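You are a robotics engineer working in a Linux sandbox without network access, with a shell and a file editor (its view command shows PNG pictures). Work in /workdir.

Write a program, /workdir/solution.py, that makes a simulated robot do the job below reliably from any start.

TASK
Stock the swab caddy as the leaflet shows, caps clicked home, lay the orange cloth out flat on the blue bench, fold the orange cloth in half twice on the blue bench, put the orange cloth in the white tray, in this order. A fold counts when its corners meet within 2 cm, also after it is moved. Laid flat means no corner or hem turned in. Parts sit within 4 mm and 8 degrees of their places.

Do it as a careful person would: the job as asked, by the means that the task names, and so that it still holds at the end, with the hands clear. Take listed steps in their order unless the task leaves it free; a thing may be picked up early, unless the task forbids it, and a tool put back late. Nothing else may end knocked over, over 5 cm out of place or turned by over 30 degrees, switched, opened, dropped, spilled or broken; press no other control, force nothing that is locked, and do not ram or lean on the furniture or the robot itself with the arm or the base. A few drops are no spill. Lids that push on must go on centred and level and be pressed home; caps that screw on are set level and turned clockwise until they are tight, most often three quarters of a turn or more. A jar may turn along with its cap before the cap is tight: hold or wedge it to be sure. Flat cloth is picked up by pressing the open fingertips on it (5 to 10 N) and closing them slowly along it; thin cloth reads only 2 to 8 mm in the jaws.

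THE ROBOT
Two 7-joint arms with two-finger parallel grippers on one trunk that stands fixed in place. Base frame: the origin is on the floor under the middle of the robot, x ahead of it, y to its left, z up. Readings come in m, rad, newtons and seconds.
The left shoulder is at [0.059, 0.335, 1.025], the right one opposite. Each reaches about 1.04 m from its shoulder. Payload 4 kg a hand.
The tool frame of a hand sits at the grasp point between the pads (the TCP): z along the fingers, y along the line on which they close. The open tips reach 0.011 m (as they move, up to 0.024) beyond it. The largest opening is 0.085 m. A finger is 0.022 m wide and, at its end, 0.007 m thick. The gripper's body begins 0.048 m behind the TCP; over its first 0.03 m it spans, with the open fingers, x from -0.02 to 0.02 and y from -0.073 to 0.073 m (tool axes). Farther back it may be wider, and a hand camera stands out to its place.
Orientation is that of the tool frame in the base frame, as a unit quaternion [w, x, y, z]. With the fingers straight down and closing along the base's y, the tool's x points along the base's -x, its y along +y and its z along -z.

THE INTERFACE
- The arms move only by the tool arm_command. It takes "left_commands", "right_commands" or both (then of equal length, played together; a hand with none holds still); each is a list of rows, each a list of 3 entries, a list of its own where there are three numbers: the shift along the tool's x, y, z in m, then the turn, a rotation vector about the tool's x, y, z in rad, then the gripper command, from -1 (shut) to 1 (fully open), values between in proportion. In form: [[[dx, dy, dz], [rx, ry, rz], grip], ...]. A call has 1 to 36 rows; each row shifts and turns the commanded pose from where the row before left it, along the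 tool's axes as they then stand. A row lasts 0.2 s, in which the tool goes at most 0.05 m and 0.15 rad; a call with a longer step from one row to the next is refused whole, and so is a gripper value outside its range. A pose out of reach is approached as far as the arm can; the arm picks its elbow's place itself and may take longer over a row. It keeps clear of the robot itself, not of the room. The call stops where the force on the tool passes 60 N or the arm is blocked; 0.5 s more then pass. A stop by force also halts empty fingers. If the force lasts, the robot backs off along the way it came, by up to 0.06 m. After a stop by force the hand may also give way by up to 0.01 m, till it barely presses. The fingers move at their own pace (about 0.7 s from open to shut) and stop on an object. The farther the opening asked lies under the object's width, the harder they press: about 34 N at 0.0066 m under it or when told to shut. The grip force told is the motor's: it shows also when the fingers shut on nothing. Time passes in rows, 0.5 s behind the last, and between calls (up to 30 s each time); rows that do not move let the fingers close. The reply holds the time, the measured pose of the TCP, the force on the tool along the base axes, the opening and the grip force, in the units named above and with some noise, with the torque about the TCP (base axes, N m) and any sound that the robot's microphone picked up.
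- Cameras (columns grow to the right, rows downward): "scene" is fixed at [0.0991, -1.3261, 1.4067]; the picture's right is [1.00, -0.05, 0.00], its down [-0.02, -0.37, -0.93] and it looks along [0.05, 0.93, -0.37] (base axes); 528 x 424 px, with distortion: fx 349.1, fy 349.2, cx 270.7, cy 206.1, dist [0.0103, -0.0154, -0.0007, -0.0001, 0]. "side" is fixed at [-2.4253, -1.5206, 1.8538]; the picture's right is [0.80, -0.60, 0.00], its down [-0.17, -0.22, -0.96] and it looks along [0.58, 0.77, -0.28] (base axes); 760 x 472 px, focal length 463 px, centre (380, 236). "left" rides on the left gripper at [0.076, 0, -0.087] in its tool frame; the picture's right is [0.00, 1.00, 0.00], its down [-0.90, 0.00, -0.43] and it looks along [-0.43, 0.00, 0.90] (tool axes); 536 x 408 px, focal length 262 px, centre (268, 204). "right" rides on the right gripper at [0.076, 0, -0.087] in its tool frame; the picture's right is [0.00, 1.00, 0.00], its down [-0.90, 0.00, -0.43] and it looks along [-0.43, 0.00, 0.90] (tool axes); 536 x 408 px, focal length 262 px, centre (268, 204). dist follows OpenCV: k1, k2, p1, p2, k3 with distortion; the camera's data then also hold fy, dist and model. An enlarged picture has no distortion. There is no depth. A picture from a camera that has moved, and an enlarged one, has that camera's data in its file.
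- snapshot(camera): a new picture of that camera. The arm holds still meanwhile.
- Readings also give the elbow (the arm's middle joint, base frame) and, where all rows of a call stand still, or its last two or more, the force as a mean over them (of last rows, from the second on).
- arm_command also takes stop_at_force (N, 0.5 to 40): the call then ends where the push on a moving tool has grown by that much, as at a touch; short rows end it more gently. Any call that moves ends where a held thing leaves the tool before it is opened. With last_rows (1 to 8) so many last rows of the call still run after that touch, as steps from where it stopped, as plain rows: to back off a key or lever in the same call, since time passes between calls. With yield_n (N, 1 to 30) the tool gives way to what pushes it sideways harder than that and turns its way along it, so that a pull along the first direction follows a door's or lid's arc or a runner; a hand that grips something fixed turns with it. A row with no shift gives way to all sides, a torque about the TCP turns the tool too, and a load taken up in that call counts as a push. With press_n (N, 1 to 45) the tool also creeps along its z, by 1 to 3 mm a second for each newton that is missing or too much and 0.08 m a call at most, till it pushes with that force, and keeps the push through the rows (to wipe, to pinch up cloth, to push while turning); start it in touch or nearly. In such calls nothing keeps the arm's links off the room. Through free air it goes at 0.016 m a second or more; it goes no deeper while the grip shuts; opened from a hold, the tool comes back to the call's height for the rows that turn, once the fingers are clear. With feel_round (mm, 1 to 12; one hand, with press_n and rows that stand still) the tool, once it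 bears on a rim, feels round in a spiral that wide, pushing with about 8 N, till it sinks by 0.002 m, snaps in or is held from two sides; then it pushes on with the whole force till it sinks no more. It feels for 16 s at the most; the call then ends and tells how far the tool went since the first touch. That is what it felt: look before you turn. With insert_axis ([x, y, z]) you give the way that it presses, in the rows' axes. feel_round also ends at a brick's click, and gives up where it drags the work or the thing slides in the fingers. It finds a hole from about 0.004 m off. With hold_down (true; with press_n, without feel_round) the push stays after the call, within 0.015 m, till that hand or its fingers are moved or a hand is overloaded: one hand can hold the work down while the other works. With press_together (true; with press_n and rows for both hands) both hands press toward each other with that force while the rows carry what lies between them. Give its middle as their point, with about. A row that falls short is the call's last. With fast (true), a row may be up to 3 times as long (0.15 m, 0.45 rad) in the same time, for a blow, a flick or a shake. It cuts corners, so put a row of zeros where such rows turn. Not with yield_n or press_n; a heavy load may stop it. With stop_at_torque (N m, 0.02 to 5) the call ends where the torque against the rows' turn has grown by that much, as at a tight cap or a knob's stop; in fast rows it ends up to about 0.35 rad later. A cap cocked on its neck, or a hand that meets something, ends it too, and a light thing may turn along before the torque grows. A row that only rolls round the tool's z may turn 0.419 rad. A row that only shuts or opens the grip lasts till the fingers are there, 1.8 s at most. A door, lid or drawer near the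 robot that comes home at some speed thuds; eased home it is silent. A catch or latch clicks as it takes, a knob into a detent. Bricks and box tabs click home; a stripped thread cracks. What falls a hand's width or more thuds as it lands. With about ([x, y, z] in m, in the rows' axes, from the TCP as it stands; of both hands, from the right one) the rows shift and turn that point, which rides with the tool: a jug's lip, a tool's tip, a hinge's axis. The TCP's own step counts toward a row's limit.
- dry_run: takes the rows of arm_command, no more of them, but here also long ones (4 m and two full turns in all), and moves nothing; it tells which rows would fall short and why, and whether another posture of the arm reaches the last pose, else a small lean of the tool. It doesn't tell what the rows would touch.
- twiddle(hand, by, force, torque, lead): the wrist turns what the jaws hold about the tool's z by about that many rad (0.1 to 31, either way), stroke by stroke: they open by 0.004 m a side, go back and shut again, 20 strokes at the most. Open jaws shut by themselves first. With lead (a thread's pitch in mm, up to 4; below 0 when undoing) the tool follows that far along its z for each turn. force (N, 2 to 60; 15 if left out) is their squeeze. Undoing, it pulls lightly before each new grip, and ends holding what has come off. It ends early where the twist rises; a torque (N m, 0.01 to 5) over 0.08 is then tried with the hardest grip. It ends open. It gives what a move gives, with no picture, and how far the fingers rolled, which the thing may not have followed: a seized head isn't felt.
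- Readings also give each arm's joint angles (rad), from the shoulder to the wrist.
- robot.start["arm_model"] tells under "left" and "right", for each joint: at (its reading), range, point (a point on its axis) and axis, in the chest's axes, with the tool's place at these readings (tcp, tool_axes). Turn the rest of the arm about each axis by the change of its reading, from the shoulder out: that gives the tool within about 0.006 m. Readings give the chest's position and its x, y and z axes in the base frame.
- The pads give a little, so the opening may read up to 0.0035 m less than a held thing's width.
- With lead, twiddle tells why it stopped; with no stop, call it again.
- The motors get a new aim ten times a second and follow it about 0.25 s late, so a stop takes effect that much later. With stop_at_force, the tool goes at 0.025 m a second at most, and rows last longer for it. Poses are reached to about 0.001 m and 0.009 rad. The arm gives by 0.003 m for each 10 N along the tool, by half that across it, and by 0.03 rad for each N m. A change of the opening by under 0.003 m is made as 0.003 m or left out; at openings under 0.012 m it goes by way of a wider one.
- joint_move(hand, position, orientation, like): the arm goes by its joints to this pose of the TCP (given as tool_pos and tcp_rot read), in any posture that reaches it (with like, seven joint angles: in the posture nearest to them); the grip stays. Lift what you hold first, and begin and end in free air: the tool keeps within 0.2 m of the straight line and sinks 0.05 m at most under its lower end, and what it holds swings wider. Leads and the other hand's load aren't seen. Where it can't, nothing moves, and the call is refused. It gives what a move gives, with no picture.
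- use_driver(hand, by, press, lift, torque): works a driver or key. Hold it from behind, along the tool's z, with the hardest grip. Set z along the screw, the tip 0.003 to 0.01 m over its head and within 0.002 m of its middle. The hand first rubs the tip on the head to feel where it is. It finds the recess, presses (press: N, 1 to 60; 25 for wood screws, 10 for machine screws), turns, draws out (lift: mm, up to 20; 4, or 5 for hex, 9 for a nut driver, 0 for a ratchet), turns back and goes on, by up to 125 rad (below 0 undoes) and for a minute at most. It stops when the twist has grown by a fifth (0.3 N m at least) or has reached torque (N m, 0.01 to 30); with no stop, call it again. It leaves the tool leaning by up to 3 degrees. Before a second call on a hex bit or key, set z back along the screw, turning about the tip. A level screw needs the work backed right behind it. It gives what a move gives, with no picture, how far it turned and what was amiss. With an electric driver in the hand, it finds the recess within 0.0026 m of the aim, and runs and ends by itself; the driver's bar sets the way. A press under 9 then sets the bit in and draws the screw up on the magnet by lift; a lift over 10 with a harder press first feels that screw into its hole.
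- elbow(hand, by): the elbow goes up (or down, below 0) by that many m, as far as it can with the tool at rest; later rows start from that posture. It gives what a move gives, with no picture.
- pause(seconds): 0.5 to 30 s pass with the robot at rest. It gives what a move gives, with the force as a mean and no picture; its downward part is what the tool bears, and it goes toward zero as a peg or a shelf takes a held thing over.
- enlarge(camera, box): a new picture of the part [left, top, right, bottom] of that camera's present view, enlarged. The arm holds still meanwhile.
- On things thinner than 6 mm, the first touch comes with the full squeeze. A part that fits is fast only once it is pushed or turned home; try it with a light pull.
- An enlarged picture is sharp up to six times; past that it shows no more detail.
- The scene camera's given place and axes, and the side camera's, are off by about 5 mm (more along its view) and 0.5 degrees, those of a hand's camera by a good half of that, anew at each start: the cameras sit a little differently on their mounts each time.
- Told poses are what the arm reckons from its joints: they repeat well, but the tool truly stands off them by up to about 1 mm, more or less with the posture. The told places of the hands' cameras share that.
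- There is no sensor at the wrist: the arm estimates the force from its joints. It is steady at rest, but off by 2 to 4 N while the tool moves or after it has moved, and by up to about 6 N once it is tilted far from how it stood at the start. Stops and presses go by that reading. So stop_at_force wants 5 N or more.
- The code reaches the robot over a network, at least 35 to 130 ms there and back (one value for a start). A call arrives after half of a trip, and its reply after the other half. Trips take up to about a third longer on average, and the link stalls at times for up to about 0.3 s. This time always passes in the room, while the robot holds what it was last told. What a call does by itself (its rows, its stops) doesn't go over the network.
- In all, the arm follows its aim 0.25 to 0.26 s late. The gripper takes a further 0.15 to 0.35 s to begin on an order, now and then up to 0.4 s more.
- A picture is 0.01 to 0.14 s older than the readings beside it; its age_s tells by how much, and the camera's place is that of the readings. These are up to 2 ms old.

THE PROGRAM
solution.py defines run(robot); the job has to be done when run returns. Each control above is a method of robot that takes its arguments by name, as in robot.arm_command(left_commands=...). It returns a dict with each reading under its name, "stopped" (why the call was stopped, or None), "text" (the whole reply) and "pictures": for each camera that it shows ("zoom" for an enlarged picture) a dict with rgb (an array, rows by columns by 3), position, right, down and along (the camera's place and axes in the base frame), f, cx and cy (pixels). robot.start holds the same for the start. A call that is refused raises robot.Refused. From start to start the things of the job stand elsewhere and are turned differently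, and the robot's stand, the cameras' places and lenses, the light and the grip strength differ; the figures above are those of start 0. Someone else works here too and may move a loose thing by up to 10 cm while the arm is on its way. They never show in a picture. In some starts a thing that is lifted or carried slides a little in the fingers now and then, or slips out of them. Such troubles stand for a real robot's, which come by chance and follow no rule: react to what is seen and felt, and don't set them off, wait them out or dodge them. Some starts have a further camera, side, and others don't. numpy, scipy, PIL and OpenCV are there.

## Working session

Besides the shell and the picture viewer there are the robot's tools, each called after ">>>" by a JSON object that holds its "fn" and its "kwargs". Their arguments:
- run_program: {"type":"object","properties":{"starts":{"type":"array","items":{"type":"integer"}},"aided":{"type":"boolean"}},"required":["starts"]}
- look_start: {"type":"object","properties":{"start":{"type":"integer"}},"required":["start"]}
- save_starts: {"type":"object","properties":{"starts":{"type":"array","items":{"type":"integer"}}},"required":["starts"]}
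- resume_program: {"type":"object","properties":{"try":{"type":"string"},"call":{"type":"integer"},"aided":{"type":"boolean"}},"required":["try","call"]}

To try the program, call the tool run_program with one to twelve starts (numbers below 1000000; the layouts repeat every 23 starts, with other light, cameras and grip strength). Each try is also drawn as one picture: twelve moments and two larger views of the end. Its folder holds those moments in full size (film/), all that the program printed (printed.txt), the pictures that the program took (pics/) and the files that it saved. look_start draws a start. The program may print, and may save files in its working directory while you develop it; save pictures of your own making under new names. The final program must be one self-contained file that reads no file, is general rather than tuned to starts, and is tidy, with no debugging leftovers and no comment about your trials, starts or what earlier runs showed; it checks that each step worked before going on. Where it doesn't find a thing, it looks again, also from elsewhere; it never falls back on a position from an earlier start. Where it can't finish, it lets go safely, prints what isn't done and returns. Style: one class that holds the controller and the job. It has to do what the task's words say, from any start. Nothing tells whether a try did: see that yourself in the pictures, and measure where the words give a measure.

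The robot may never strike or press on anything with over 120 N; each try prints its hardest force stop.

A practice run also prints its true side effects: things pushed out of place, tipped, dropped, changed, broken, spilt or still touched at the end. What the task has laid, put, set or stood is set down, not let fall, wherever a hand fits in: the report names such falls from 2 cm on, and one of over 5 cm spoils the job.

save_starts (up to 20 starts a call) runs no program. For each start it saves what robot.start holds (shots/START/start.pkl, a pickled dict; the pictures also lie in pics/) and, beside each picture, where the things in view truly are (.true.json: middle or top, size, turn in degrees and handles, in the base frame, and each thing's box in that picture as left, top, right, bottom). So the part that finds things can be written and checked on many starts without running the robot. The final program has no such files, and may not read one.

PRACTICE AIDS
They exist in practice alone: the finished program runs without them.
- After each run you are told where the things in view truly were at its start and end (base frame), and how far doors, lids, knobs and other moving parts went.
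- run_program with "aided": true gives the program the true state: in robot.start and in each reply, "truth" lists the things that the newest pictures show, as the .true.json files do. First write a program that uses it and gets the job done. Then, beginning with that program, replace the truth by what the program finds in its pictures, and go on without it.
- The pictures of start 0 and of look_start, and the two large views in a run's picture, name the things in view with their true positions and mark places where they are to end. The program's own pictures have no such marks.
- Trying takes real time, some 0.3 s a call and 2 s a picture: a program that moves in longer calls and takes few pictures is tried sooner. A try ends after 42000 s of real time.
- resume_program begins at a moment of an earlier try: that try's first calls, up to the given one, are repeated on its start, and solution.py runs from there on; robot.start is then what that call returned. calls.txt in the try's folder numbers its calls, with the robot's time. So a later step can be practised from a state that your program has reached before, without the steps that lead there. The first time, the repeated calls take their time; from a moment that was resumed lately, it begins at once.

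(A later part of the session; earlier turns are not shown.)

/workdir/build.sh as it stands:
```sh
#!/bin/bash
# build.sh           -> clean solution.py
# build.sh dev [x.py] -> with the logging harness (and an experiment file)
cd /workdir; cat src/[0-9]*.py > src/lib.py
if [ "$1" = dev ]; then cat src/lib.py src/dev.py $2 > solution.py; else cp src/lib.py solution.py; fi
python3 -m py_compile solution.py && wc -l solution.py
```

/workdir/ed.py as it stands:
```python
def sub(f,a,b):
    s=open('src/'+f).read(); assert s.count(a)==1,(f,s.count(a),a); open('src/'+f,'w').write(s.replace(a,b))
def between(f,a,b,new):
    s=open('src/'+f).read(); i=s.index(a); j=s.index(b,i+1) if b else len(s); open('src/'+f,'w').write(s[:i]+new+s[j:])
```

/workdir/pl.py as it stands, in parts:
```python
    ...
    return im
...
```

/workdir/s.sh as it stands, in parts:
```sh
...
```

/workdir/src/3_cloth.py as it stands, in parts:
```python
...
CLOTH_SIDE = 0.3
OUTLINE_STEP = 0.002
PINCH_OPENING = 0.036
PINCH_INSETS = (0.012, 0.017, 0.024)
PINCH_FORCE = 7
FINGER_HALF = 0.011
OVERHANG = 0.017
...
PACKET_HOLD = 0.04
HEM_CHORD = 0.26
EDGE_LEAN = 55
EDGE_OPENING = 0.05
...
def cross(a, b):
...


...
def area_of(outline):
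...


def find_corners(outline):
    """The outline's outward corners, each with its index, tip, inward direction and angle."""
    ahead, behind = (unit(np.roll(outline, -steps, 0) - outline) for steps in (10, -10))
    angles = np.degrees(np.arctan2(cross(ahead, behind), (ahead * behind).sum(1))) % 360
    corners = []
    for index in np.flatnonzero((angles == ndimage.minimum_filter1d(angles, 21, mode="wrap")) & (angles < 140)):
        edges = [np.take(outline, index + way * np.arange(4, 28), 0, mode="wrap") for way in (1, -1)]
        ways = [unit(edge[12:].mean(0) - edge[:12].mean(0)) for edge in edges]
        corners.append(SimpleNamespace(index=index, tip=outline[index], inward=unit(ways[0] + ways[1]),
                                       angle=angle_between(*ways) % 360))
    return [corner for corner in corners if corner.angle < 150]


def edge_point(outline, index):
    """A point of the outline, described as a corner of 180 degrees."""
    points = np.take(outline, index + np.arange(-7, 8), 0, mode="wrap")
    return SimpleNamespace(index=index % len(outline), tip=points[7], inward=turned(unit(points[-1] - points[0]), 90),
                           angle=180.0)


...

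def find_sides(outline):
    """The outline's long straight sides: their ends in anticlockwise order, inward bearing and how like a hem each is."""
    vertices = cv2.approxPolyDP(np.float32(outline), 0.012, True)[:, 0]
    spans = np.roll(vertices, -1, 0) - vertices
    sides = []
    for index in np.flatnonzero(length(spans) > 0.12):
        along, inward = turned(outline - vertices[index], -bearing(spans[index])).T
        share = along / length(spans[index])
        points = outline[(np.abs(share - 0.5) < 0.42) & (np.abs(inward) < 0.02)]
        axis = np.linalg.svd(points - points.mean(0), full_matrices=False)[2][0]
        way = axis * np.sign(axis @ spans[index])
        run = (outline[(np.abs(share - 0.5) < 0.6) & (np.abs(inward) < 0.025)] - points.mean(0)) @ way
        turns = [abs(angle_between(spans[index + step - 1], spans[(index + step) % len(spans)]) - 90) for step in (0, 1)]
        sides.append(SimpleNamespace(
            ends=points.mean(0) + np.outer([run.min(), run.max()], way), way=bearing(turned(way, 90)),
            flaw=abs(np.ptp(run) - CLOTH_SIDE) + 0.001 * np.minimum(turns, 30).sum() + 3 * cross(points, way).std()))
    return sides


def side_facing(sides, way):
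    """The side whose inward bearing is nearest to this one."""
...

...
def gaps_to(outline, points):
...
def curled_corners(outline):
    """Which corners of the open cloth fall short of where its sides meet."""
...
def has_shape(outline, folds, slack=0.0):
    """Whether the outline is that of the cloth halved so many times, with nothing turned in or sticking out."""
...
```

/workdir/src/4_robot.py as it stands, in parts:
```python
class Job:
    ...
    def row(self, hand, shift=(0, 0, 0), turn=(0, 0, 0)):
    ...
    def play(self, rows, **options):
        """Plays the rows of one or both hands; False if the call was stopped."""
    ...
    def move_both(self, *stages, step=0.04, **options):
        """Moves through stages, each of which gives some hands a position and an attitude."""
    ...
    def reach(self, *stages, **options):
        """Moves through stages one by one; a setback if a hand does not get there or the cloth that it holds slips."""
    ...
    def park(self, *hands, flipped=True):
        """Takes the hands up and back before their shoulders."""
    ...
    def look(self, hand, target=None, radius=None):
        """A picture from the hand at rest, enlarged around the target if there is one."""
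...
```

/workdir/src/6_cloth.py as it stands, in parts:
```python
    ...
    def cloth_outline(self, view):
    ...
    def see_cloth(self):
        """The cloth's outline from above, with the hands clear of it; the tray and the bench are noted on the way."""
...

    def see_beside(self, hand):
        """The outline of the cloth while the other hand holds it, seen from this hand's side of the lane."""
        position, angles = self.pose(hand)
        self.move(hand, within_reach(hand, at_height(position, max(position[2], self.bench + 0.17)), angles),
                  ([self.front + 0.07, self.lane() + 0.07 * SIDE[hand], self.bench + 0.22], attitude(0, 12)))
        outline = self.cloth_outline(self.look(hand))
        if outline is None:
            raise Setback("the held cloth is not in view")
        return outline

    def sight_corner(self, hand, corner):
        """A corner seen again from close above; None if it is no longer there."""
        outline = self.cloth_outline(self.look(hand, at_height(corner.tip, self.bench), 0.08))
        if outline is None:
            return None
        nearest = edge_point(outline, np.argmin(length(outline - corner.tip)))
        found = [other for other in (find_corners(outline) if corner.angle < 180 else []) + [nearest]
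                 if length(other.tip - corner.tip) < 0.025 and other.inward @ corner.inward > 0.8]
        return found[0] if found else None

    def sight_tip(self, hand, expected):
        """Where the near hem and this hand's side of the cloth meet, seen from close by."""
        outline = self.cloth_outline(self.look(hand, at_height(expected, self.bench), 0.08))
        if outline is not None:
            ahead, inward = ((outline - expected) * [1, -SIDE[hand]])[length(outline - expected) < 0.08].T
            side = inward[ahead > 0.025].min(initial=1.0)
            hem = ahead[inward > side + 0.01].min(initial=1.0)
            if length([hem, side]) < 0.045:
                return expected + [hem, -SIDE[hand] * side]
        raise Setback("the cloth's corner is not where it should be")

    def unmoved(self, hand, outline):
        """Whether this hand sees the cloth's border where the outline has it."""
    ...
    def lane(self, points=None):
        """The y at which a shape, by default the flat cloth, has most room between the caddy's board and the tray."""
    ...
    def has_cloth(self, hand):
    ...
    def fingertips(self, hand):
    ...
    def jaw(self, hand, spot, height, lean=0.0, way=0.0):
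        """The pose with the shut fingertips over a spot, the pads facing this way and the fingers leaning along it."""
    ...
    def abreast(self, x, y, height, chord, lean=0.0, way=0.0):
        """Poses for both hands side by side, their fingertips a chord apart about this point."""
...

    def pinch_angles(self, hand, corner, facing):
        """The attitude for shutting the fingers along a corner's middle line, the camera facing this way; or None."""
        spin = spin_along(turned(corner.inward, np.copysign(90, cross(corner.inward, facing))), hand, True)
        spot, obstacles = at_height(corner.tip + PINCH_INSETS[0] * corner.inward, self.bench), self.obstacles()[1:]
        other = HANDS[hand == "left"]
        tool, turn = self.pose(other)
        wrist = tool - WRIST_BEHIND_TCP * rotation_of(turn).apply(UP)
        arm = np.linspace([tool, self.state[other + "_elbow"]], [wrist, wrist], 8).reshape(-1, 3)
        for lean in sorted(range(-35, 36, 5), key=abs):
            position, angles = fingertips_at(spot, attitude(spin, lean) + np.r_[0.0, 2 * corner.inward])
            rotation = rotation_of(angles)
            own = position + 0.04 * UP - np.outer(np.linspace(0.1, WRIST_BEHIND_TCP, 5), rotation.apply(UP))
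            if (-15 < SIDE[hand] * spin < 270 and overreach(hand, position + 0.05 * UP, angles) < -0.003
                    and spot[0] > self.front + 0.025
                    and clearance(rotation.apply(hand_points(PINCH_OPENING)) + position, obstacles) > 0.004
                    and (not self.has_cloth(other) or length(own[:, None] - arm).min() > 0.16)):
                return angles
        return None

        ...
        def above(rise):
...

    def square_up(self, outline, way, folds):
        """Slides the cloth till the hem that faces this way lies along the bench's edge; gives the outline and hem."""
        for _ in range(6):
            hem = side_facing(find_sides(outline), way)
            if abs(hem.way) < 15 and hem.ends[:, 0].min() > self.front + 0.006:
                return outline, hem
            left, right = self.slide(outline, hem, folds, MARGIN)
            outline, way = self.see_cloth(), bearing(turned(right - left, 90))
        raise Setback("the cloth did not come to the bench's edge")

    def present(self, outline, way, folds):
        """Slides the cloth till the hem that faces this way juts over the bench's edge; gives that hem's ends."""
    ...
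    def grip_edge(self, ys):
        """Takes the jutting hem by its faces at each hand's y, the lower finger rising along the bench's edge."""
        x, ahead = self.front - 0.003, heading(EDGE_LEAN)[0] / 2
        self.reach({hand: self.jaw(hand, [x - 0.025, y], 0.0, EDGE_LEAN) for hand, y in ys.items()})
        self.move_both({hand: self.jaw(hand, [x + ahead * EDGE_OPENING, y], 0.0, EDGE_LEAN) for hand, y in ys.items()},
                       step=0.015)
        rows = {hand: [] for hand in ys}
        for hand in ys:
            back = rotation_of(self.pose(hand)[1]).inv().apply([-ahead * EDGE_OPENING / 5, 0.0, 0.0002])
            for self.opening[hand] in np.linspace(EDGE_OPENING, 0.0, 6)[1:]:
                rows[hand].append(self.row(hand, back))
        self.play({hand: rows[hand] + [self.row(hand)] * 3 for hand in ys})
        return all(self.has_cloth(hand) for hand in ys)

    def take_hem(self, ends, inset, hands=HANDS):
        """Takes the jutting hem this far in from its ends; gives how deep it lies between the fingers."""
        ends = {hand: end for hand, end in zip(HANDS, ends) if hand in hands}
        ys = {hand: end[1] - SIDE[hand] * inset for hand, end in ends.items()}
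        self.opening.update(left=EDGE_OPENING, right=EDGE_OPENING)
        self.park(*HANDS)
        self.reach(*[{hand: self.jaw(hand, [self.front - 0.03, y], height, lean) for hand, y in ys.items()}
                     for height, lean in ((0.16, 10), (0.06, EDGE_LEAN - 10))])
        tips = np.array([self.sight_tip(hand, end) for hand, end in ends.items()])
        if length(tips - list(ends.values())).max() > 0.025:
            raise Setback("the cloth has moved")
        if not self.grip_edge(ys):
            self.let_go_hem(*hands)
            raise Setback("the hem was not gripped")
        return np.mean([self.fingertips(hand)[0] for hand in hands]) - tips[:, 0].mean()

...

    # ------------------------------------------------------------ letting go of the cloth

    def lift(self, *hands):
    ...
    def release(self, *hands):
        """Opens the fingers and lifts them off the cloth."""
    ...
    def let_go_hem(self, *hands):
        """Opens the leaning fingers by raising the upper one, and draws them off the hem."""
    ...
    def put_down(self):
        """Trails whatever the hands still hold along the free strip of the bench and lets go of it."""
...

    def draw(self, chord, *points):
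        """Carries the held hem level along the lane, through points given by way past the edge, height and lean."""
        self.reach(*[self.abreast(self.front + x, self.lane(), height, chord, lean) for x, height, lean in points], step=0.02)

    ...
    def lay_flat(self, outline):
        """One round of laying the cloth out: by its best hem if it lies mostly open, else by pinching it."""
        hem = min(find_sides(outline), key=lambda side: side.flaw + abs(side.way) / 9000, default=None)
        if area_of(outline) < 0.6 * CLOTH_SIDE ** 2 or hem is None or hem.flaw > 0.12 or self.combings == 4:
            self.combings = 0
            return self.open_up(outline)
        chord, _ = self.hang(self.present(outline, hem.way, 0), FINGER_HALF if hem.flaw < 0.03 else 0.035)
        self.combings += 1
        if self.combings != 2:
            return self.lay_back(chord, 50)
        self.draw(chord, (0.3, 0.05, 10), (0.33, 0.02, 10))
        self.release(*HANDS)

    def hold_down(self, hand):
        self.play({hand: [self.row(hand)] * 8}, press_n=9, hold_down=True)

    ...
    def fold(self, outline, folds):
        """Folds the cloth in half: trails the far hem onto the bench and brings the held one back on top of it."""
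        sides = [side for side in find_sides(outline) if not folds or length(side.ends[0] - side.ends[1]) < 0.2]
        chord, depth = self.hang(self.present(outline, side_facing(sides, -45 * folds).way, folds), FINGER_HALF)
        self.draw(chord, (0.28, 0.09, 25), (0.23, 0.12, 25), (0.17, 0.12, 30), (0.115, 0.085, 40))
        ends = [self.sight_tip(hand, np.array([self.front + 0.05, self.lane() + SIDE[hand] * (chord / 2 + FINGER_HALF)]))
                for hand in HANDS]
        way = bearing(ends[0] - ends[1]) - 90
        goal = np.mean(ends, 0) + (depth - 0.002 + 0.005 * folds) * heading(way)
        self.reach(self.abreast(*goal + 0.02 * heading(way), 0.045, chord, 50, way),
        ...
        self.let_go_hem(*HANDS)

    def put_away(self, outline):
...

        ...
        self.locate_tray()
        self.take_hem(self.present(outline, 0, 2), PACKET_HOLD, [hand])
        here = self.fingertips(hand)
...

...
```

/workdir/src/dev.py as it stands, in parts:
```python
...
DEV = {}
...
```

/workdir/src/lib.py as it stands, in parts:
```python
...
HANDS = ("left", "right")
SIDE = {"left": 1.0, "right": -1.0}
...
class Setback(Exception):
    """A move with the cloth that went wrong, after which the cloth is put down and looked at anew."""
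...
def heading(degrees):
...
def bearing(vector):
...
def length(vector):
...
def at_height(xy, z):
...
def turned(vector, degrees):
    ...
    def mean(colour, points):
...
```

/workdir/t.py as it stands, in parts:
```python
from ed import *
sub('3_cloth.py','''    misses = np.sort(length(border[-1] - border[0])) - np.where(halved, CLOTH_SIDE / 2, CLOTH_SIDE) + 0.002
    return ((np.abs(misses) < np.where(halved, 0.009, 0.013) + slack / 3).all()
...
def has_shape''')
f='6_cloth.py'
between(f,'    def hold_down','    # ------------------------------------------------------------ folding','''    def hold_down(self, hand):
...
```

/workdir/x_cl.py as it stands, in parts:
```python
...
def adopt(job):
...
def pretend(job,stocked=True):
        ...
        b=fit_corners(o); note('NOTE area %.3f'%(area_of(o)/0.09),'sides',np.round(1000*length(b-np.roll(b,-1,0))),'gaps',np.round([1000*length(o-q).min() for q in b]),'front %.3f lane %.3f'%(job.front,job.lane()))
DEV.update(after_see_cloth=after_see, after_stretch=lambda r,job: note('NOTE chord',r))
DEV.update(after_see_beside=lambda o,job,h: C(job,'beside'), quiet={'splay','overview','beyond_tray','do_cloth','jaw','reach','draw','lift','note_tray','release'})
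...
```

View /workdir/v/m.png

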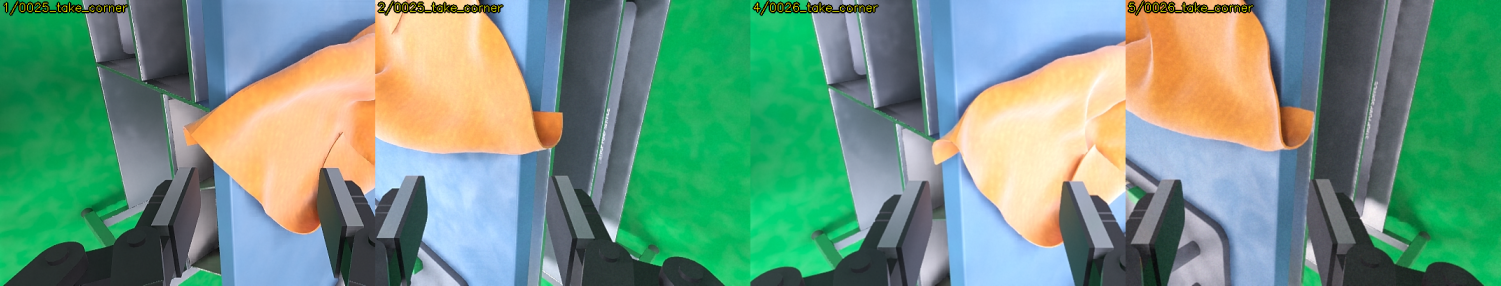

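```bash
cd /workdir && python3 - <<'EOF'
from ed import *
F='6_cloth.py'
between(F,"    def see_beside","    def sight_tip",'''    def sight_corner(self, hand, corner):
        """A corner seen again from close above."""
        outline = self.cloth_outline(self.look(hand, at_height(corner.tip, self.bench), 0.08))
        found = [other for other in ([] if outline is None else find_corners(outline))
                 if length(other.tip - corner.tip) < 0.025 and other.inward @ corner.inward > 0.7]
        if not found:
            raise Setback("the cloth has moved")
        return min(found, key=lambda other: length(other.tip - corner.tip))

''')
between(F,"    def pinch_angles","    def square_up",'''    def drag(self, *stages):
        """Presses the shut fingertips on the cloth at the first stage's places and draws it through the others."""
        def over(stage, height):
            return {hand: self.jaw(hand, spot, height, 0, way) for hand, (spot, way) in stage.items()}

        hands = list(stages[0])
        self.move_both(over(stages[0], 0.006), step=0.012)
        self.play({hand: [self.row(hand)] * 5 for hand in hands}, press_n=6)
        height = np.mean([self.fingertips(hand)[2] for hand in hands]) - self.bench
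        self.move_both(*[over(stage, height) for stage in stages[1:]], step=0.015, press_n=6)
        self.lift(*hands)

    def drag_corner(self, hand, corner):
        """Drags a corner under a fingertip till it juts over the bench's edge."""
        turn = -bearing(corner.inward)
        self.park(hand)
        self.opening[hand] = 0.0
        self.reach(*[{hand: self.jaw(hand, corner.tip + CORNER_HOLD * corner.inward, height, 0, -turn / 2)}
                     for height in (0.14, 0.07)])
        corner = self.sight_corner(hand, corner)
        spots = np.linspace(corner.tip + CORNER_HOLD * corner.inward, [self.front + 0.012, self.lane()], 11)
        self.drag(*[{hand: (spot, turn * (min(count / 8, 1) - 0.5))} for count, spot in enumerate(spots)])

    def slide(self, outline, hem, folds, past_edge):
        """Slides the cloth under two fingertips till this hem is the near one, so far past the edge; gives its ends."""
        turn, middle = np.clip(-hem.way, -95, 95), centre_of(outline)
        spot, now, chord = middle, -turn / 2, 0.18
        if folds:
            crease = side_facing(find_sides(outline), hem.way - 90 * folds)
            spot, now, chord = crease.ends.mean(0) + 0.01 * heading(crease.way), crease.way % 360 - 180, 0.24 - 0.06 * folds
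        elif abs(turn) < 55:
            spot, now, chord = hem.ends.mean(0) + 0.055 * heading(hem.way), hem.way, max(hem.length - 0.09, 0.12)
        goal = self.front + past_edge + (middle - hem.ends.mean(0)) @ heading(hem.way)
        stages = []
        for x, angle in np.linspace([middle[0], 0], [goal, turn], 2 + int(abs(turn) / 10)):
            y = self.lane(turned(outline[::4] - middle, angle) + [x, 0]) if stages else middle[1]
            between = [x, y] + turned(spot - middle, angle)
            stages.append({hand: (between + SIDE[hand] * chord / 2 * heading(now + angle + 90), now + angle) for hand in HANDS})
        self.park("right")
        self.opening.update(left=0.0, right=0.0)
        self.reach(*[self.abreast(*spot, height, chord, 0, now) for height in (0.14, 0.03)])
        if not all(self.unmoved(hand, outline) for hand in HANDS):
            raise Setback("the cloth has moved")
        self.drag(*stages)
        return [x, y] + turned(hem.ends - middle, turn)

''')
between(F,"    def take_hem","    # ------------------------------------------------------------ letting go",'''    def come_to_edge(self, ys):
        """Brings the open fingers to just above the bench's edge at each hand's y."""
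        self.opening.update(left=EDGE_OPENING, right=EDGE_OPENING)
        self.park(*HANDS)
        self.reach(*[{hand: self.jaw(hand, [self.front - 0.03, y], height, lean) for hand, y in ys.items()}
                     for height, lean in ((0.16, 10), (0.06, EDGE_LEAN - 10))])

    def take_hem(self, ends, insets):
        """Takes the jutting hem so far in from each hand's end; gives how deep it lies between the fingers."""
        ends = {hand: end for hand, end in zip(HANDS, ends) if hand in insets}
        ys = {hand: end[1] - SIDE[hand] * insets[hand] for hand, end in ends.items()}
        self.come_to_edge(ys)
        tips = np.array([self.sight_tip(hand, end) for hand, end in ends.items() if insets[hand] <= PACKET_HOLD])
        if gaps_to(np.array(list(ends.values())), tips).max() > 0.025:
            raise Setback("the cloth has moved")
        self.grip_edge(ys)
        return np.mean([self.fingertips(hand)[0] for hand in ys]) - tips[:, 0].mean()

    def hang(self, ends, insets):
        """Lifts the cloth by its jutting hem and combs it; gives how far apart the fingertips are and how deep in."""
        chord, depth = ends[0, 1] - ends[1, 1] - sum(insets.values()), self.take_hem(ends, insets)
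        aside = (insets["right"] - insets["left"]) / 2
        self.draw(chord, (0.02, 0.1, 40), (0.0, 0.33, 15), (-0.11, 0.33, 5), *COMB, aside=aside)
        return chord, depth

''')
sub(F,'''        return all(self.has_cloth(hand) for hand in ys)
''','''        if not all(self.has_cloth(hand) for hand in ys):
            self.let_go_hem(*ys)
            raise Setback("the cloth was not gripped")
''')
between(F,"    def draw(","    def hold_down",'''    def draw(self, chord, *points, aside=0.0):
        """Carries the held hem level along the lane, through points given by way past the edge, height and lean."""
        self.reach(*[self.abreast(self.front + x, self.lane() + aside, height, chord, lean) for x, height, lean in points],
                   step=0.02)

    def open_up(self, outline):
        """Lifts the heap by a corner and draws it up over the bench's edge, so that its lowest corner lies clear."""
        hand = "right"
        corners = [corner for corner in find_corners(outline) if abs(bearing(corner.inward)) < 140]
        self.drag_corner(hand, min(corners, key=lambda corner: corner.angle + abs(bearing(corner.inward)) / 6))
        outline = self.see_cloth()
        x, y = outline[outline[:, 0] < outline[:, 0].min() + 0.015].mean(0)
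        if x > self.front - 0.003:
            raise Setback("the corner does not jut over the edge")
        self.come_to_edge({hand: y})
        self.grip_edge({hand: y})
        path = (0.03, 0.1, 40), (0.05, 0.44, 10), (-0.11, 0.44, 5), *COMB, (0.38, 0.04, 20)
        self.reach(*[{hand: self.jaw(hand, [self.front + x, self.lane()], height, lean)} for x, height, lean in path], step=0.02)
        self.release(hand)

    def lay_flat(self, outline):
        """One round of laying the cloth out: by its best hem if it lies mostly open, else by a corner."""
        hidden = max(0.9 - area_of(outline) / CLOTH_SIDE ** 2, 0.02)
        hem = min((side for side in find_sides(outline) if side.length > 0.17),
                  key=lambda side: side.flaw + hidden * abs(side.way) / 200, default=None)
        if hidden > 0.35 or hem is None:
            return self.open_up(outline)
        sure, unsure = HANDS if hem.ends[0, 0] < hem.ends[1, 0] else HANDS[::-1]
        ends = self.present(outline, hem.way, 0)
        span = ends[0, 1] - ends[1, 1]
        insets = dict.fromkeys(HANDS, FINGER_HALF)
        if span < CLOTH_SIDE - 0.02:
            insets = {sure: 0.016, unsure: min(CLOTH_SIDE - span + FINGER_HALF, span - 0.14)}
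        chord, _ = self.hang(ends, insets)
        self.draw(chord, (0.3, 0.05, 10), (0.33, 0.02, 10), aside=(insets["right"] - insets["left"]) / 2)
        self.release(*HANDS)

''')
sub(F,"self.hang(self.present(outline, side_facing(sides, -45 * folds).way, folds), FINGER_HALF)","self.hang(ends, dict.fromkeys(HANDS, FINGER_HALF))")
sub(F,"""length(side.ends[0] - side.ends[1]) < 0.2]
""","""side.length < 0.2]
        ends = self.present(outline, side_facing(sides, -45 * folds).way, folds)
""")
sub(F,"self.take_hem(self.present(outline, 0, 2), PACKET_HOLD, [hand])","self.take_hem(self.present(outline, 0, 2), {hand: PACKET_HOLD})")
F='3_cloth.py'
between(F,"def edge_point","def find_sides","")
sub(F,"""PINCH_OPENING = 0.036
PINCH_INSETS = (0.012, 0.017, 0.024)
PINCH_FORCE = 7
""","""CORNER_HOLD = 0.04
""")
sub(F,"HEM_CHORD = 0.26\n","COMB = ((-0.11, 0.1, 5), (0.0, 0.08, 5), (0.12, 0.08, 8))\n")
sub(F,"way=bearing(turned(way, 90)),\n","way=bearing(turned(way, 90)), length=np.ptp(run),\n")
sub(F,"def find_corners",'''def centre_of(outline):
    ahead = np.roll(outline, -1, 0)
    return cross(outline, ahead) @ (outline + ahead) / (6 * area_of(outline))


def find_corners''')
sub('4_robot.py',"        self.combings = 0\n","")
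EOF
cat > x1.py <<'EOF'
class Done(Exception): pass
def main(job):
    pretend(job,False); adopt(job)
    for k in range(4):
        o=job.see_cloth()
        if has_shape(o,0) and not len(curled_corners(o)): break
        try: job.lay_flat(o)
        except Setback: job.put_down()
    else: job.see_cloth()
DEV.update(main=main)
EOF
sed -i "s/, after_stretch=lambda r,job: note('NOTE chord',r)//" x_cl.py; ./build.sh dev "x_cl.py x1.py"
```

```text
1620 solution.py
```

>>> {"fn": "run_program", "kwargs": {"starts": [1,2,5,22], "aided": true}}

```text
start 1: the program ran to its end; ended at 397 s after 201 calls; force stops 0; side effects: none; picture: runs/064_start1/film.png
truly, at the start (base frame, m): alcohol spray middle [0.685, 0.375, 0.799], turned -90.0 degrees; swab tube middle [0.6, 0.375, 0.785], turned -90.0 degrees; swab tube middle [0.6, 0.325, 0.785], turned -90.0 degrees; inspection torch middle [0.685, 0.25, 0.79], turned -90.0 degrees; die brush middle [0.689, 0.19, 0.754], turned -90.0 degrees; test strip vial middle [0.733, 0.33, 0.776], turned -90.0 degrees; spray cap middle [0.685, 0.312, 0.762], turned -90.0 degrees; test swab middle [0.6, 0.257, 0.786], turned -90.0 degrees; test swab middle [0.603, 0.204, 0.786], turned -90.0 degrees; orange cloth middle [0.745, -0.082, 0.76], its own corners [[0.823, -0.037, 0.741], [0.801, -0.12, 0.741], [0.777, -0.111, 0.785], [0.708, 0.019, 0.741]], 24% lying open; blue bench top [0.81, 0.05, 0.74], turned -90.0 degrees; white tray top [0.743, -0.4, 0.744], turned -65.0 degrees; caddy board middle [0.71, 0.29, 0.769], turned -90.0 degrees; swab caddy middle [0.81, 0.29, 0.765], turned -90.0 degrees; cloth tray middle [0.743, -0.4, 0.752], turned -65.0 degrees
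truly, at the end (base frame, m): alcohol spray middle [0.685, 0.375, 0.799], turned -90.0 degrees; swab tube middle [0.6, 0.375, 0.785], turned -90.0 degrees; swab tube middle [0.6, 0.325, 0.785], turned -90.0 degrees; inspection torch middle [0.685, 0.25, 0.79], turned -90.0 degrees; die brush middle [0.689, 0.19, 0.754], turned -90.0 degrees; test strip vial middle [0.733, 0.33, 0.776], turned -90.0 degrees; spray cap middle [0.685, 0.312, 0.762], turned -90.0 degrees; test swab middle [0.6, 0.257, 0.786], turned -90.0 degrees; test swab middle [0.603, 0.204, 0.786], turned -90.0 degrees; orange cloth middle [0.711, -0.029, 0.741], its own corners [[0.56, 0.115, 0.742], [0.857, 0.123, 0.744], [0.865, -0.173, 0.741], [0.567, -0.183, 0.741]], 100% lying open; blue bench top [0.81, 0.05, 0.74], turned -90.0 degrees; white tray top [0.743, -0.4, 0.744], turned -65.0 degrees; caddy board middle [0.71, 0.29, 0.769], turned -90.0 degrees; swab caddy middle [0.81, 0.29, 0.765], turned -90.0 degrees
truly, parts that move: pink mailer front wall turns from 90 (shut) to 0 (open) degrees: 0 at the start, 0 to 0 on the way, 0 at the end

start 2: the program ran to its end; ended at 312 s after 160 calls; force stops 0; side effects: none; picture: runs/064_start2/film.png
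truly, at the start (base frame, m): alcohol spray middle [0.685, 0.375, 0.799], turned -90.0 degrees; swab tube middle [0.6, 0.375, 0.785], turned -90.0 degrees; swab tube middle [0.6, 0.325, 0.785], turned -90.0 degrees; inspection torch middle [0.685, 0.25, 0.79], turned -90.0 degrees; die brush middle [0.689, 0.19, 0.754], turned -90.0 degrees; test strip vial middle [0.733, 0.33, 0.776], turned -90.0 degrees; spray cap middle [0.685, 0.312, 0.762], turned -90.0 degrees; test swab middle [0.6, 0.257, 0.786], turned -90.0 degrees; test swab middle [0.603, 0.204, 0.786], turned -90.0 degrees; orange cloth middle [0.745, -0.082, 0.76], its own corners [[0.823, -0.037, 0.741], [0.801, -0.12, 0.741], [0.777, -0.111, 0.785], [0.708, 0.019, 0.741]], 24% lying open; blue bench top [0.81, 0.05, 0.74], turned -90.0 degrees; white tray top [0.707, -0.367, 0.744], turned -63.0 degrees; caddy board middle [0.71, 0.29, 0.769], turned -90.0 degrees; cloth tray middle [0.707, -0.367, 0.752], turned -63.0 degrees; swab caddy middle [0.81, 0.29, 0.765], turned -90.0 degrees
truly, at the end (base frame, m): alcohol spray middle [0.685, 0.375, 0.799], turned -90.0 degrees; swab tube middle [0.6, 0.375, 0.785], turned -90.0 degrees; swab tube middle [0.6, 0.325, 0.785], turned -90.0 degrees; inspection torch middle [0.685, 0.25, 0.79], turned -90.0 degrees; die brush middle [0.689, 0.19, 0.754], turned -90.0 degrees; test strip vial middle [0.733, 0.33, 0.776], turned -90.0 degrees; spray cap middle [0.685, 0.312, 0.762], turned -90.0 degrees; test swab middle [0.6, 0.257, 0.786], turned -90.0 degrees; test swab middle [0.603, 0.204, 0.786], turned -90.0 degrees; orange cloth middle [0.721, -0.019, 0.741], its own corners [[0.565, -0.158, 0.741], [0.861, -0.176, 0.742], [0.879, 0.119,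 0.742], [0.582, 0.14, 0.742]], 100% lying open; blue bench top [0.81, 0.05, 0.74], turned -90.0 degrees; white tray top [0.707, -0.367, 0.744], turned -63.0 degrees; caddy board middle [0.71, 0.29, 0.769], turned -90.0 degrees; swab caddy middle [0.81, 0.29, 0.765], turned -90.0 degrees
truly, parts that move: pink mailer right outer wall turns from 90 (shut) to 0 (open) degrees: -0 at the start, -0 to -0 on the way, -0 at the end; pink mailer back wall turns from 90 (shut) to 0 (open) degrees: -0 at the start, -0 to -0 on the way, -0 at the end; pink mailer lid turns from 90 (shut) to 0 (open) degrees: -0 at the start, -0 to -0 on the way, -0 at the end; pink mailer left outer wall turns from 90 (shut) to 0 (open) degrees: -0 at the start, -0 to -0 on the way, -0 at the end; pink mailer left inner wall turns from 90 (shut) to 0 (open) degrees: 0 at the start, 0 to 0 on the way, 0 at the end; sanitiser spray trigger turns from 0 (shut) to 20 (open) degrees: -0 at the start, -0 to -0 on the way, -0 at the end

start 5: the program ran to its end; ended at 387 s after 191 calls; force stops 0; side effects: none; picture: runs/064_start5/film.png
truly, at the start (base frame, m): alcohol spray middle [0.685, 0.375, 0.799], turned -90.0 degrees; swab tube middle [0.6, 0.375, 0.785], turned -90.0 degrees; swab tube middle [0.6, 0.325, 0.785], turned -90.0 degrees; inspection torch middle [0.685, 0.25, 0.79], turned -90.0 degrees; die brush middle [0.689, 0.19, 0.754], turned -90.0 degrees; test strip vial middle [0.733, 0.33, 0.776], turned -90.0 degrees; spray cap middle [0.685, 0.312, 0.762], turned -90.0 degrees; test swab middle [0.6, 0.257, 0.786], turned -90.0 degrees; test swab middle [0.603, 0.204, 0.786], turned -90.0 degrees; orange cloth middle [0.745, -0.082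, 0.76], its own corners [[0.823, -0.037, 0.741], [0.801, -0.12, 0.741], [0.777, -0.111, 0.785], [0.708, 0.019, 0.741]], 24% lying open; blue bench top [0.81, 0.05, 0.74], turned -90.0 degrees; white tray top [0.718, -0.308, 0.744], turned -70.0 degrees; caddy board middle [0.71, 0.29, 0.769], turned -90.0 degrees; cloth tray middle [0.718, -0.308, 0.752], turned -70.0 degrees; swab caddy middle [0.81, 0.29, 0.765], turned -90.0 degrees
truly, at the end (base frame, m): alcohol spray middle [0.685, 0.375, 0.799], turned -90.0 degrees; swab tube middle [0.6, 0.375, 0.785], turned -90.0 degrees; swab tube middle [0.6, 0.325, 0.785], turned -90.0 degrees; inspection torch middle [0.685, 0.25, 0.79], turned -90.0 degrees; die brush middle [0.689, 0.19, 0.754], turned -90.0 degrees; test strip vial middle [0.733, 0.33, 0.776], turned -90.0 degrees; spray cap middle [0.685, 0.312, 0.762], turned -90.0 degrees; test swab middle [0.6, 0.257, 0.786], turned -90.0 degrees; test swab middle [0.603, 0.204, 0.786], turned -90.0 degrees; orange cloth middle [0.747, 0.0, 0.745], its own corners [[0.564, 0.073, 0.756], [0.678, -0.072, 0.741], [0.95, -0.007, 0.755], [0.72, -0.126, 0.742]], 43% lying open; blue bench top [0.81, 0.05, 0.74], turned -90.0 degrees; white tray top [0.718, -0.308, 0.744], turned -70.0 degrees; caddy board middle [0.71, 0.29, 0.769], turned -90.0 degrees; swab caddy middle [0.81, 0.29, 0.765], turned -90.0 degrees
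truly, parts that move: pink mailer right front ear turns from 90 (shut) to 0 (open) degrees: -0 at the start, -0 to -0 on the way, -0 at the end; pink mailer front wall turns from 90 (shut) to 0 (open) degrees: 0 at the start, 0 to 0 on the way, 0 at the end

start 22: the program ran to its end; ended at 420 s after 203 calls; force stops 0; side effects: none; picture: runs/064_start22/film.png
truly, at the start (base frame, m): alcohol spray middle [0.685, 0.375, 0.799], turned -90.0 degrees; swab tube middle [0.6, 0.375, 0.785], turned -90.0 degrees; swab tube middle [0.6, 0.325, 0.785], turned -90.0 degrees; inspection torch middle [0.685, 0.25, 0.79], turned -90.0 degrees; die brush middle [0.689, 0.19, 0.754], turned -90.0 degrees; test strip vial middle [0.733, 0.33, 0.776], turned -90.0 degrees; spray cap middle [0.685, 0.312, 0.762], turned -90.0 degrees; test swab middle [0.599, 0.258, 0.786], turned -90.0 degrees; test swab middle [0.602, 0.204, 0.786], turned -90.0 degrees; orange cloth middle [0.745, -0.079, 0.761], its own corners [[0.823, -0.037, 0.741], [0.801, -0.12, 0.741], [0.774, -0.11, 0.792], [0.707, 0.02, 0.742]], 22% lying open; white tray top [0.714, -0.301, 0.744], turned -67.0 degrees; cloth tray middle [0.714, -0.301, 0.752], turned -67.0 degrees
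truly, at the end (base frame, m): alcohol spray middle [0.685, 0.375, 0.799], turned -90.0 degrees; swab tube middle [0.6, 0.375, 0.785], turned -90.0 degrees; swab tube middle [0.6, 0.325, 0.785], turned -90.0 degrees; inspection torch middle [0.685, 0.25, 0.79], turned -90.0 degrees; die brush middle [0.689, 0.19, 0.754], turned -90.0 degrees; test strip vial middle [0.733, 0.33, 0.776], turned -90.0 degrees; spray cap middle [0.685, 0.312, 0.762], turned -90.0 degrees; test swab middle [0.599, 0.258, 0.786], turned -90.0 degrees; test swab middle [0.602, 0.204, 0.786], turned -90.0 degrees; orange cloth middle [0.713, 0.0, 0.741], its own corners [[0.561, 0.142, 0.741], [0.858, 0.154, 0.744], [0.864, -0.142, 0.75], [0.575, -0.154, 0.743]], 100% lying open; blue bench top [0.81, 0.05, 0.74], turned -90.0 degrees; white tray top [0.714, -0.301, 0.744], turned -67.0 degrees; caddy board middle [0.71, 0.29, 0.769], turned -90.0 degrees; swab caddy middle [0.81, 0.29, 0.765], turned -90.0 degrees
truly, parts that move: pink mailer front wall turns from 90 (shut) to 0 (open) degrees: 0 at the start, 0 to 0 on the way, 0 at the end; pink mailer left outer wall turns from 90 (shut) to 0 (open) degrees: -0 at the start, -0 to -0 on the way, -0 at the end; pink mailer left inner wall turns from 90 (shut) to 0 (open) degrees: 0 at the start, 0 to 0 on the way, 0 at the end
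```

```bash
cd /workdir; FULL=1 ./s.sh 064 | cut -c1-220; python3 pl.py 064 6 0.8
```

```text
== 064_start1

[[823,-37,1],[801,-120,1],[777,-111,45],[708,19,1]] open 0.24 top 58  | [110 157 195 140] gaps [ 1 4 21 22]  | open_up 
[[764,45,1],[798,-105,2],[653,-77,5],[496,-47,0]] open 0.5 top 41  | [161 227 197 310] gaps [14 3 47 21] 
[[663,74,3],[546,-69,1],[692,-47,1],[924,-53,12]] open 0.65 top 22  | [251 171 278 319] gaps [ 6 22 18 45] 
[[547,26,4],[535,-162,1],[681,-51,1],[839,62,6]] open 0.7 top 27  | [256 266 195 304] gaps [ 5 25 29 6]  | hang
[[795,-50,2],[863,-147,1],[565,-149,1],[556,10,4]] open 0.73 top 30  | [224 294 193 301] gaps [ 9 2 5 10]  | hang
[[582,33,1],[564,-110,1],[859,-138,4],[879,13,1]] open 0.76 top 11  | [215 295 219 297] gaps [2 5 2 2] 
[[675,118,1],[531,122,1],[531,-172,4],[684,-176,1]] open 0.76 top 12  | [289 221 295 216] gaps [4 2 4 3]  | hang
[[560,115,2],[857,123,4],[865,-173,1],[567,-183,1]] open 1 top 5  | [293 294 292 295] gaps [3 3 3 1] 
== 064_start2

[[823,-37,1],[801,-120,1],[777,-111,45],[708,19,1]] open 0.24 top 58  | [112 158 196 142] gaps [ 2 3 22 21]  | open_up 
[[764,47,1],[798,-101,2],[654,-74,5],[498,-47,0]] open 0.5 top 41  | [165 225 196 311] gaps [16 3 45 20] 
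[[665,76,3],[549,-69,1],[696,-53,1],[927,-49,12]] open 0.66 top 22  | [250 173 283 323] gaps [ 6 20 20 47] 
[[547,25,4],[537,-163,1],[687,-56,1],[838,66,6]] open 0.72 top 27  | [258 268 199 308] gaps [ 4 25 26 6]  | hang
[[851,143,1],[866,-149,1],[570,-148,1],[559,112,1]] open 0.95 top 14  | [260 298 291 295] gaps [2 2 7 6] 
[[834,-153,1],[538,-171,1],[540,123,1],[786,139,1]] open 0.94 top 17  | [294 299 293 250] gaps [1 5 7 4]  | hang
[[565,-158,1],[861,-176,2],[879,119,2],[582,140,2]] open 1 top 4  | [297 295 295 295] gaps [3 1 1 2] 
== 064_start22

[[823,-37,1],[801,-120,1],[774,-110,52],[707,20,2]] open 0.22 top 61  | [ 87 157 195 154] gaps [ 1 5 20 24]  | open_up 
[[769,51,1],[800,-81,1],[619,-60,5],[492,10,-2]] open 0.49 top 42  | [176 231 169 300] gaps [13 4 40 14] 
[[653,81,2],[538,-10,1],[686,-32,1],[921,-6,24]] open 0.65 top 26  | [222 192 281 323] gaps [ 1 17 12 47] 
[[559,0,3],[533,-145,1],[678,-45,1],[825,101,22]] open 0.68 top 27  | [225 236 236 318] gaps [ 4 20 17 17]  | hang
[[804,-14,1],[869,-104,2],[574,-123,4],[546,124,6]] open 0.75 top 22  | [264 300 179 296] gaps [0 4 8 4]  | hang
[[588,96,5],[561,-103,1],[858,-129,1],[880,114,14]] open 0.86 top 20  | [246 299 253 287] gaps [2 6 4 5] 
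[[737,142,5],[534,142,1],[546,-152,1],[784,-147,14]] open 0.85 top 20  | [292 254 288 248] gaps [7 5 1 0]  | hang
[[561,142,1],[858,154,4],[864,-142,10],[575,-154,3]] open 1 top 11  | [294 294 293 295] gaps [4 6 1 0] 
== 064_start5

[[823,-37,1],[801,-120,1],[777,-111,45],[708,19,1]] open 0.24 top 58  | [112 158 199 143] gaps [ 1 2 20 21]  | open_up 
[[770,48,1],[794,-92,2],[647,-58,5],[497,-20,-1]] open 0.49 top 42  | [168 231 194 307] gaps [20 4 53 17] 
[[657,67,3],[552,-40,1],[699,-26,1],[931,-23,9]] open 0.63 top 22  | [227 175 293 329] gaps [ 4 17 16 65] 
[[562,2,3],[538,-148,1],[691,-30,1],[842,84,6]] open 0.69 top 27  | [246 299 169 308] gaps [ 3 34 21 4]  | hang
[[819,164,1],[868,-112,1],[571,-115,1],[546,55,1]] open 0.8 top 23  | [179 299 286 297] gaps [ 2 1 9 21] 
[[543,150,1],[829,76,1],[695,-188,1],[526,-121,1]] open 0.78 top 25  | [283 174 302 304] gaps [15 4 2 13]  | hang | #143 STOP stopped in row 10 (left hand): the held thing left the tool; the comma  | Setback the cloth sl
[[603,-3,8],[651,18,1],[695,-63,1],[811,-11,3]] open 0.33 top 46  | [122 188 168 294] gaps [ 4 25 5 44]  | open_up 
[[500,100,4],[544,69,1],[481,-1,-18],[583,-83,1]] open 0.34 top 39  | [154 194 305 118] gaps [18 8 38 5] 
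[[564,73,16],[678,-72,1],[950,-7,15],[720,-126,2]] open 0.43 top 22  | [176 158 182 403] gaps [19 33 10 36] 
```

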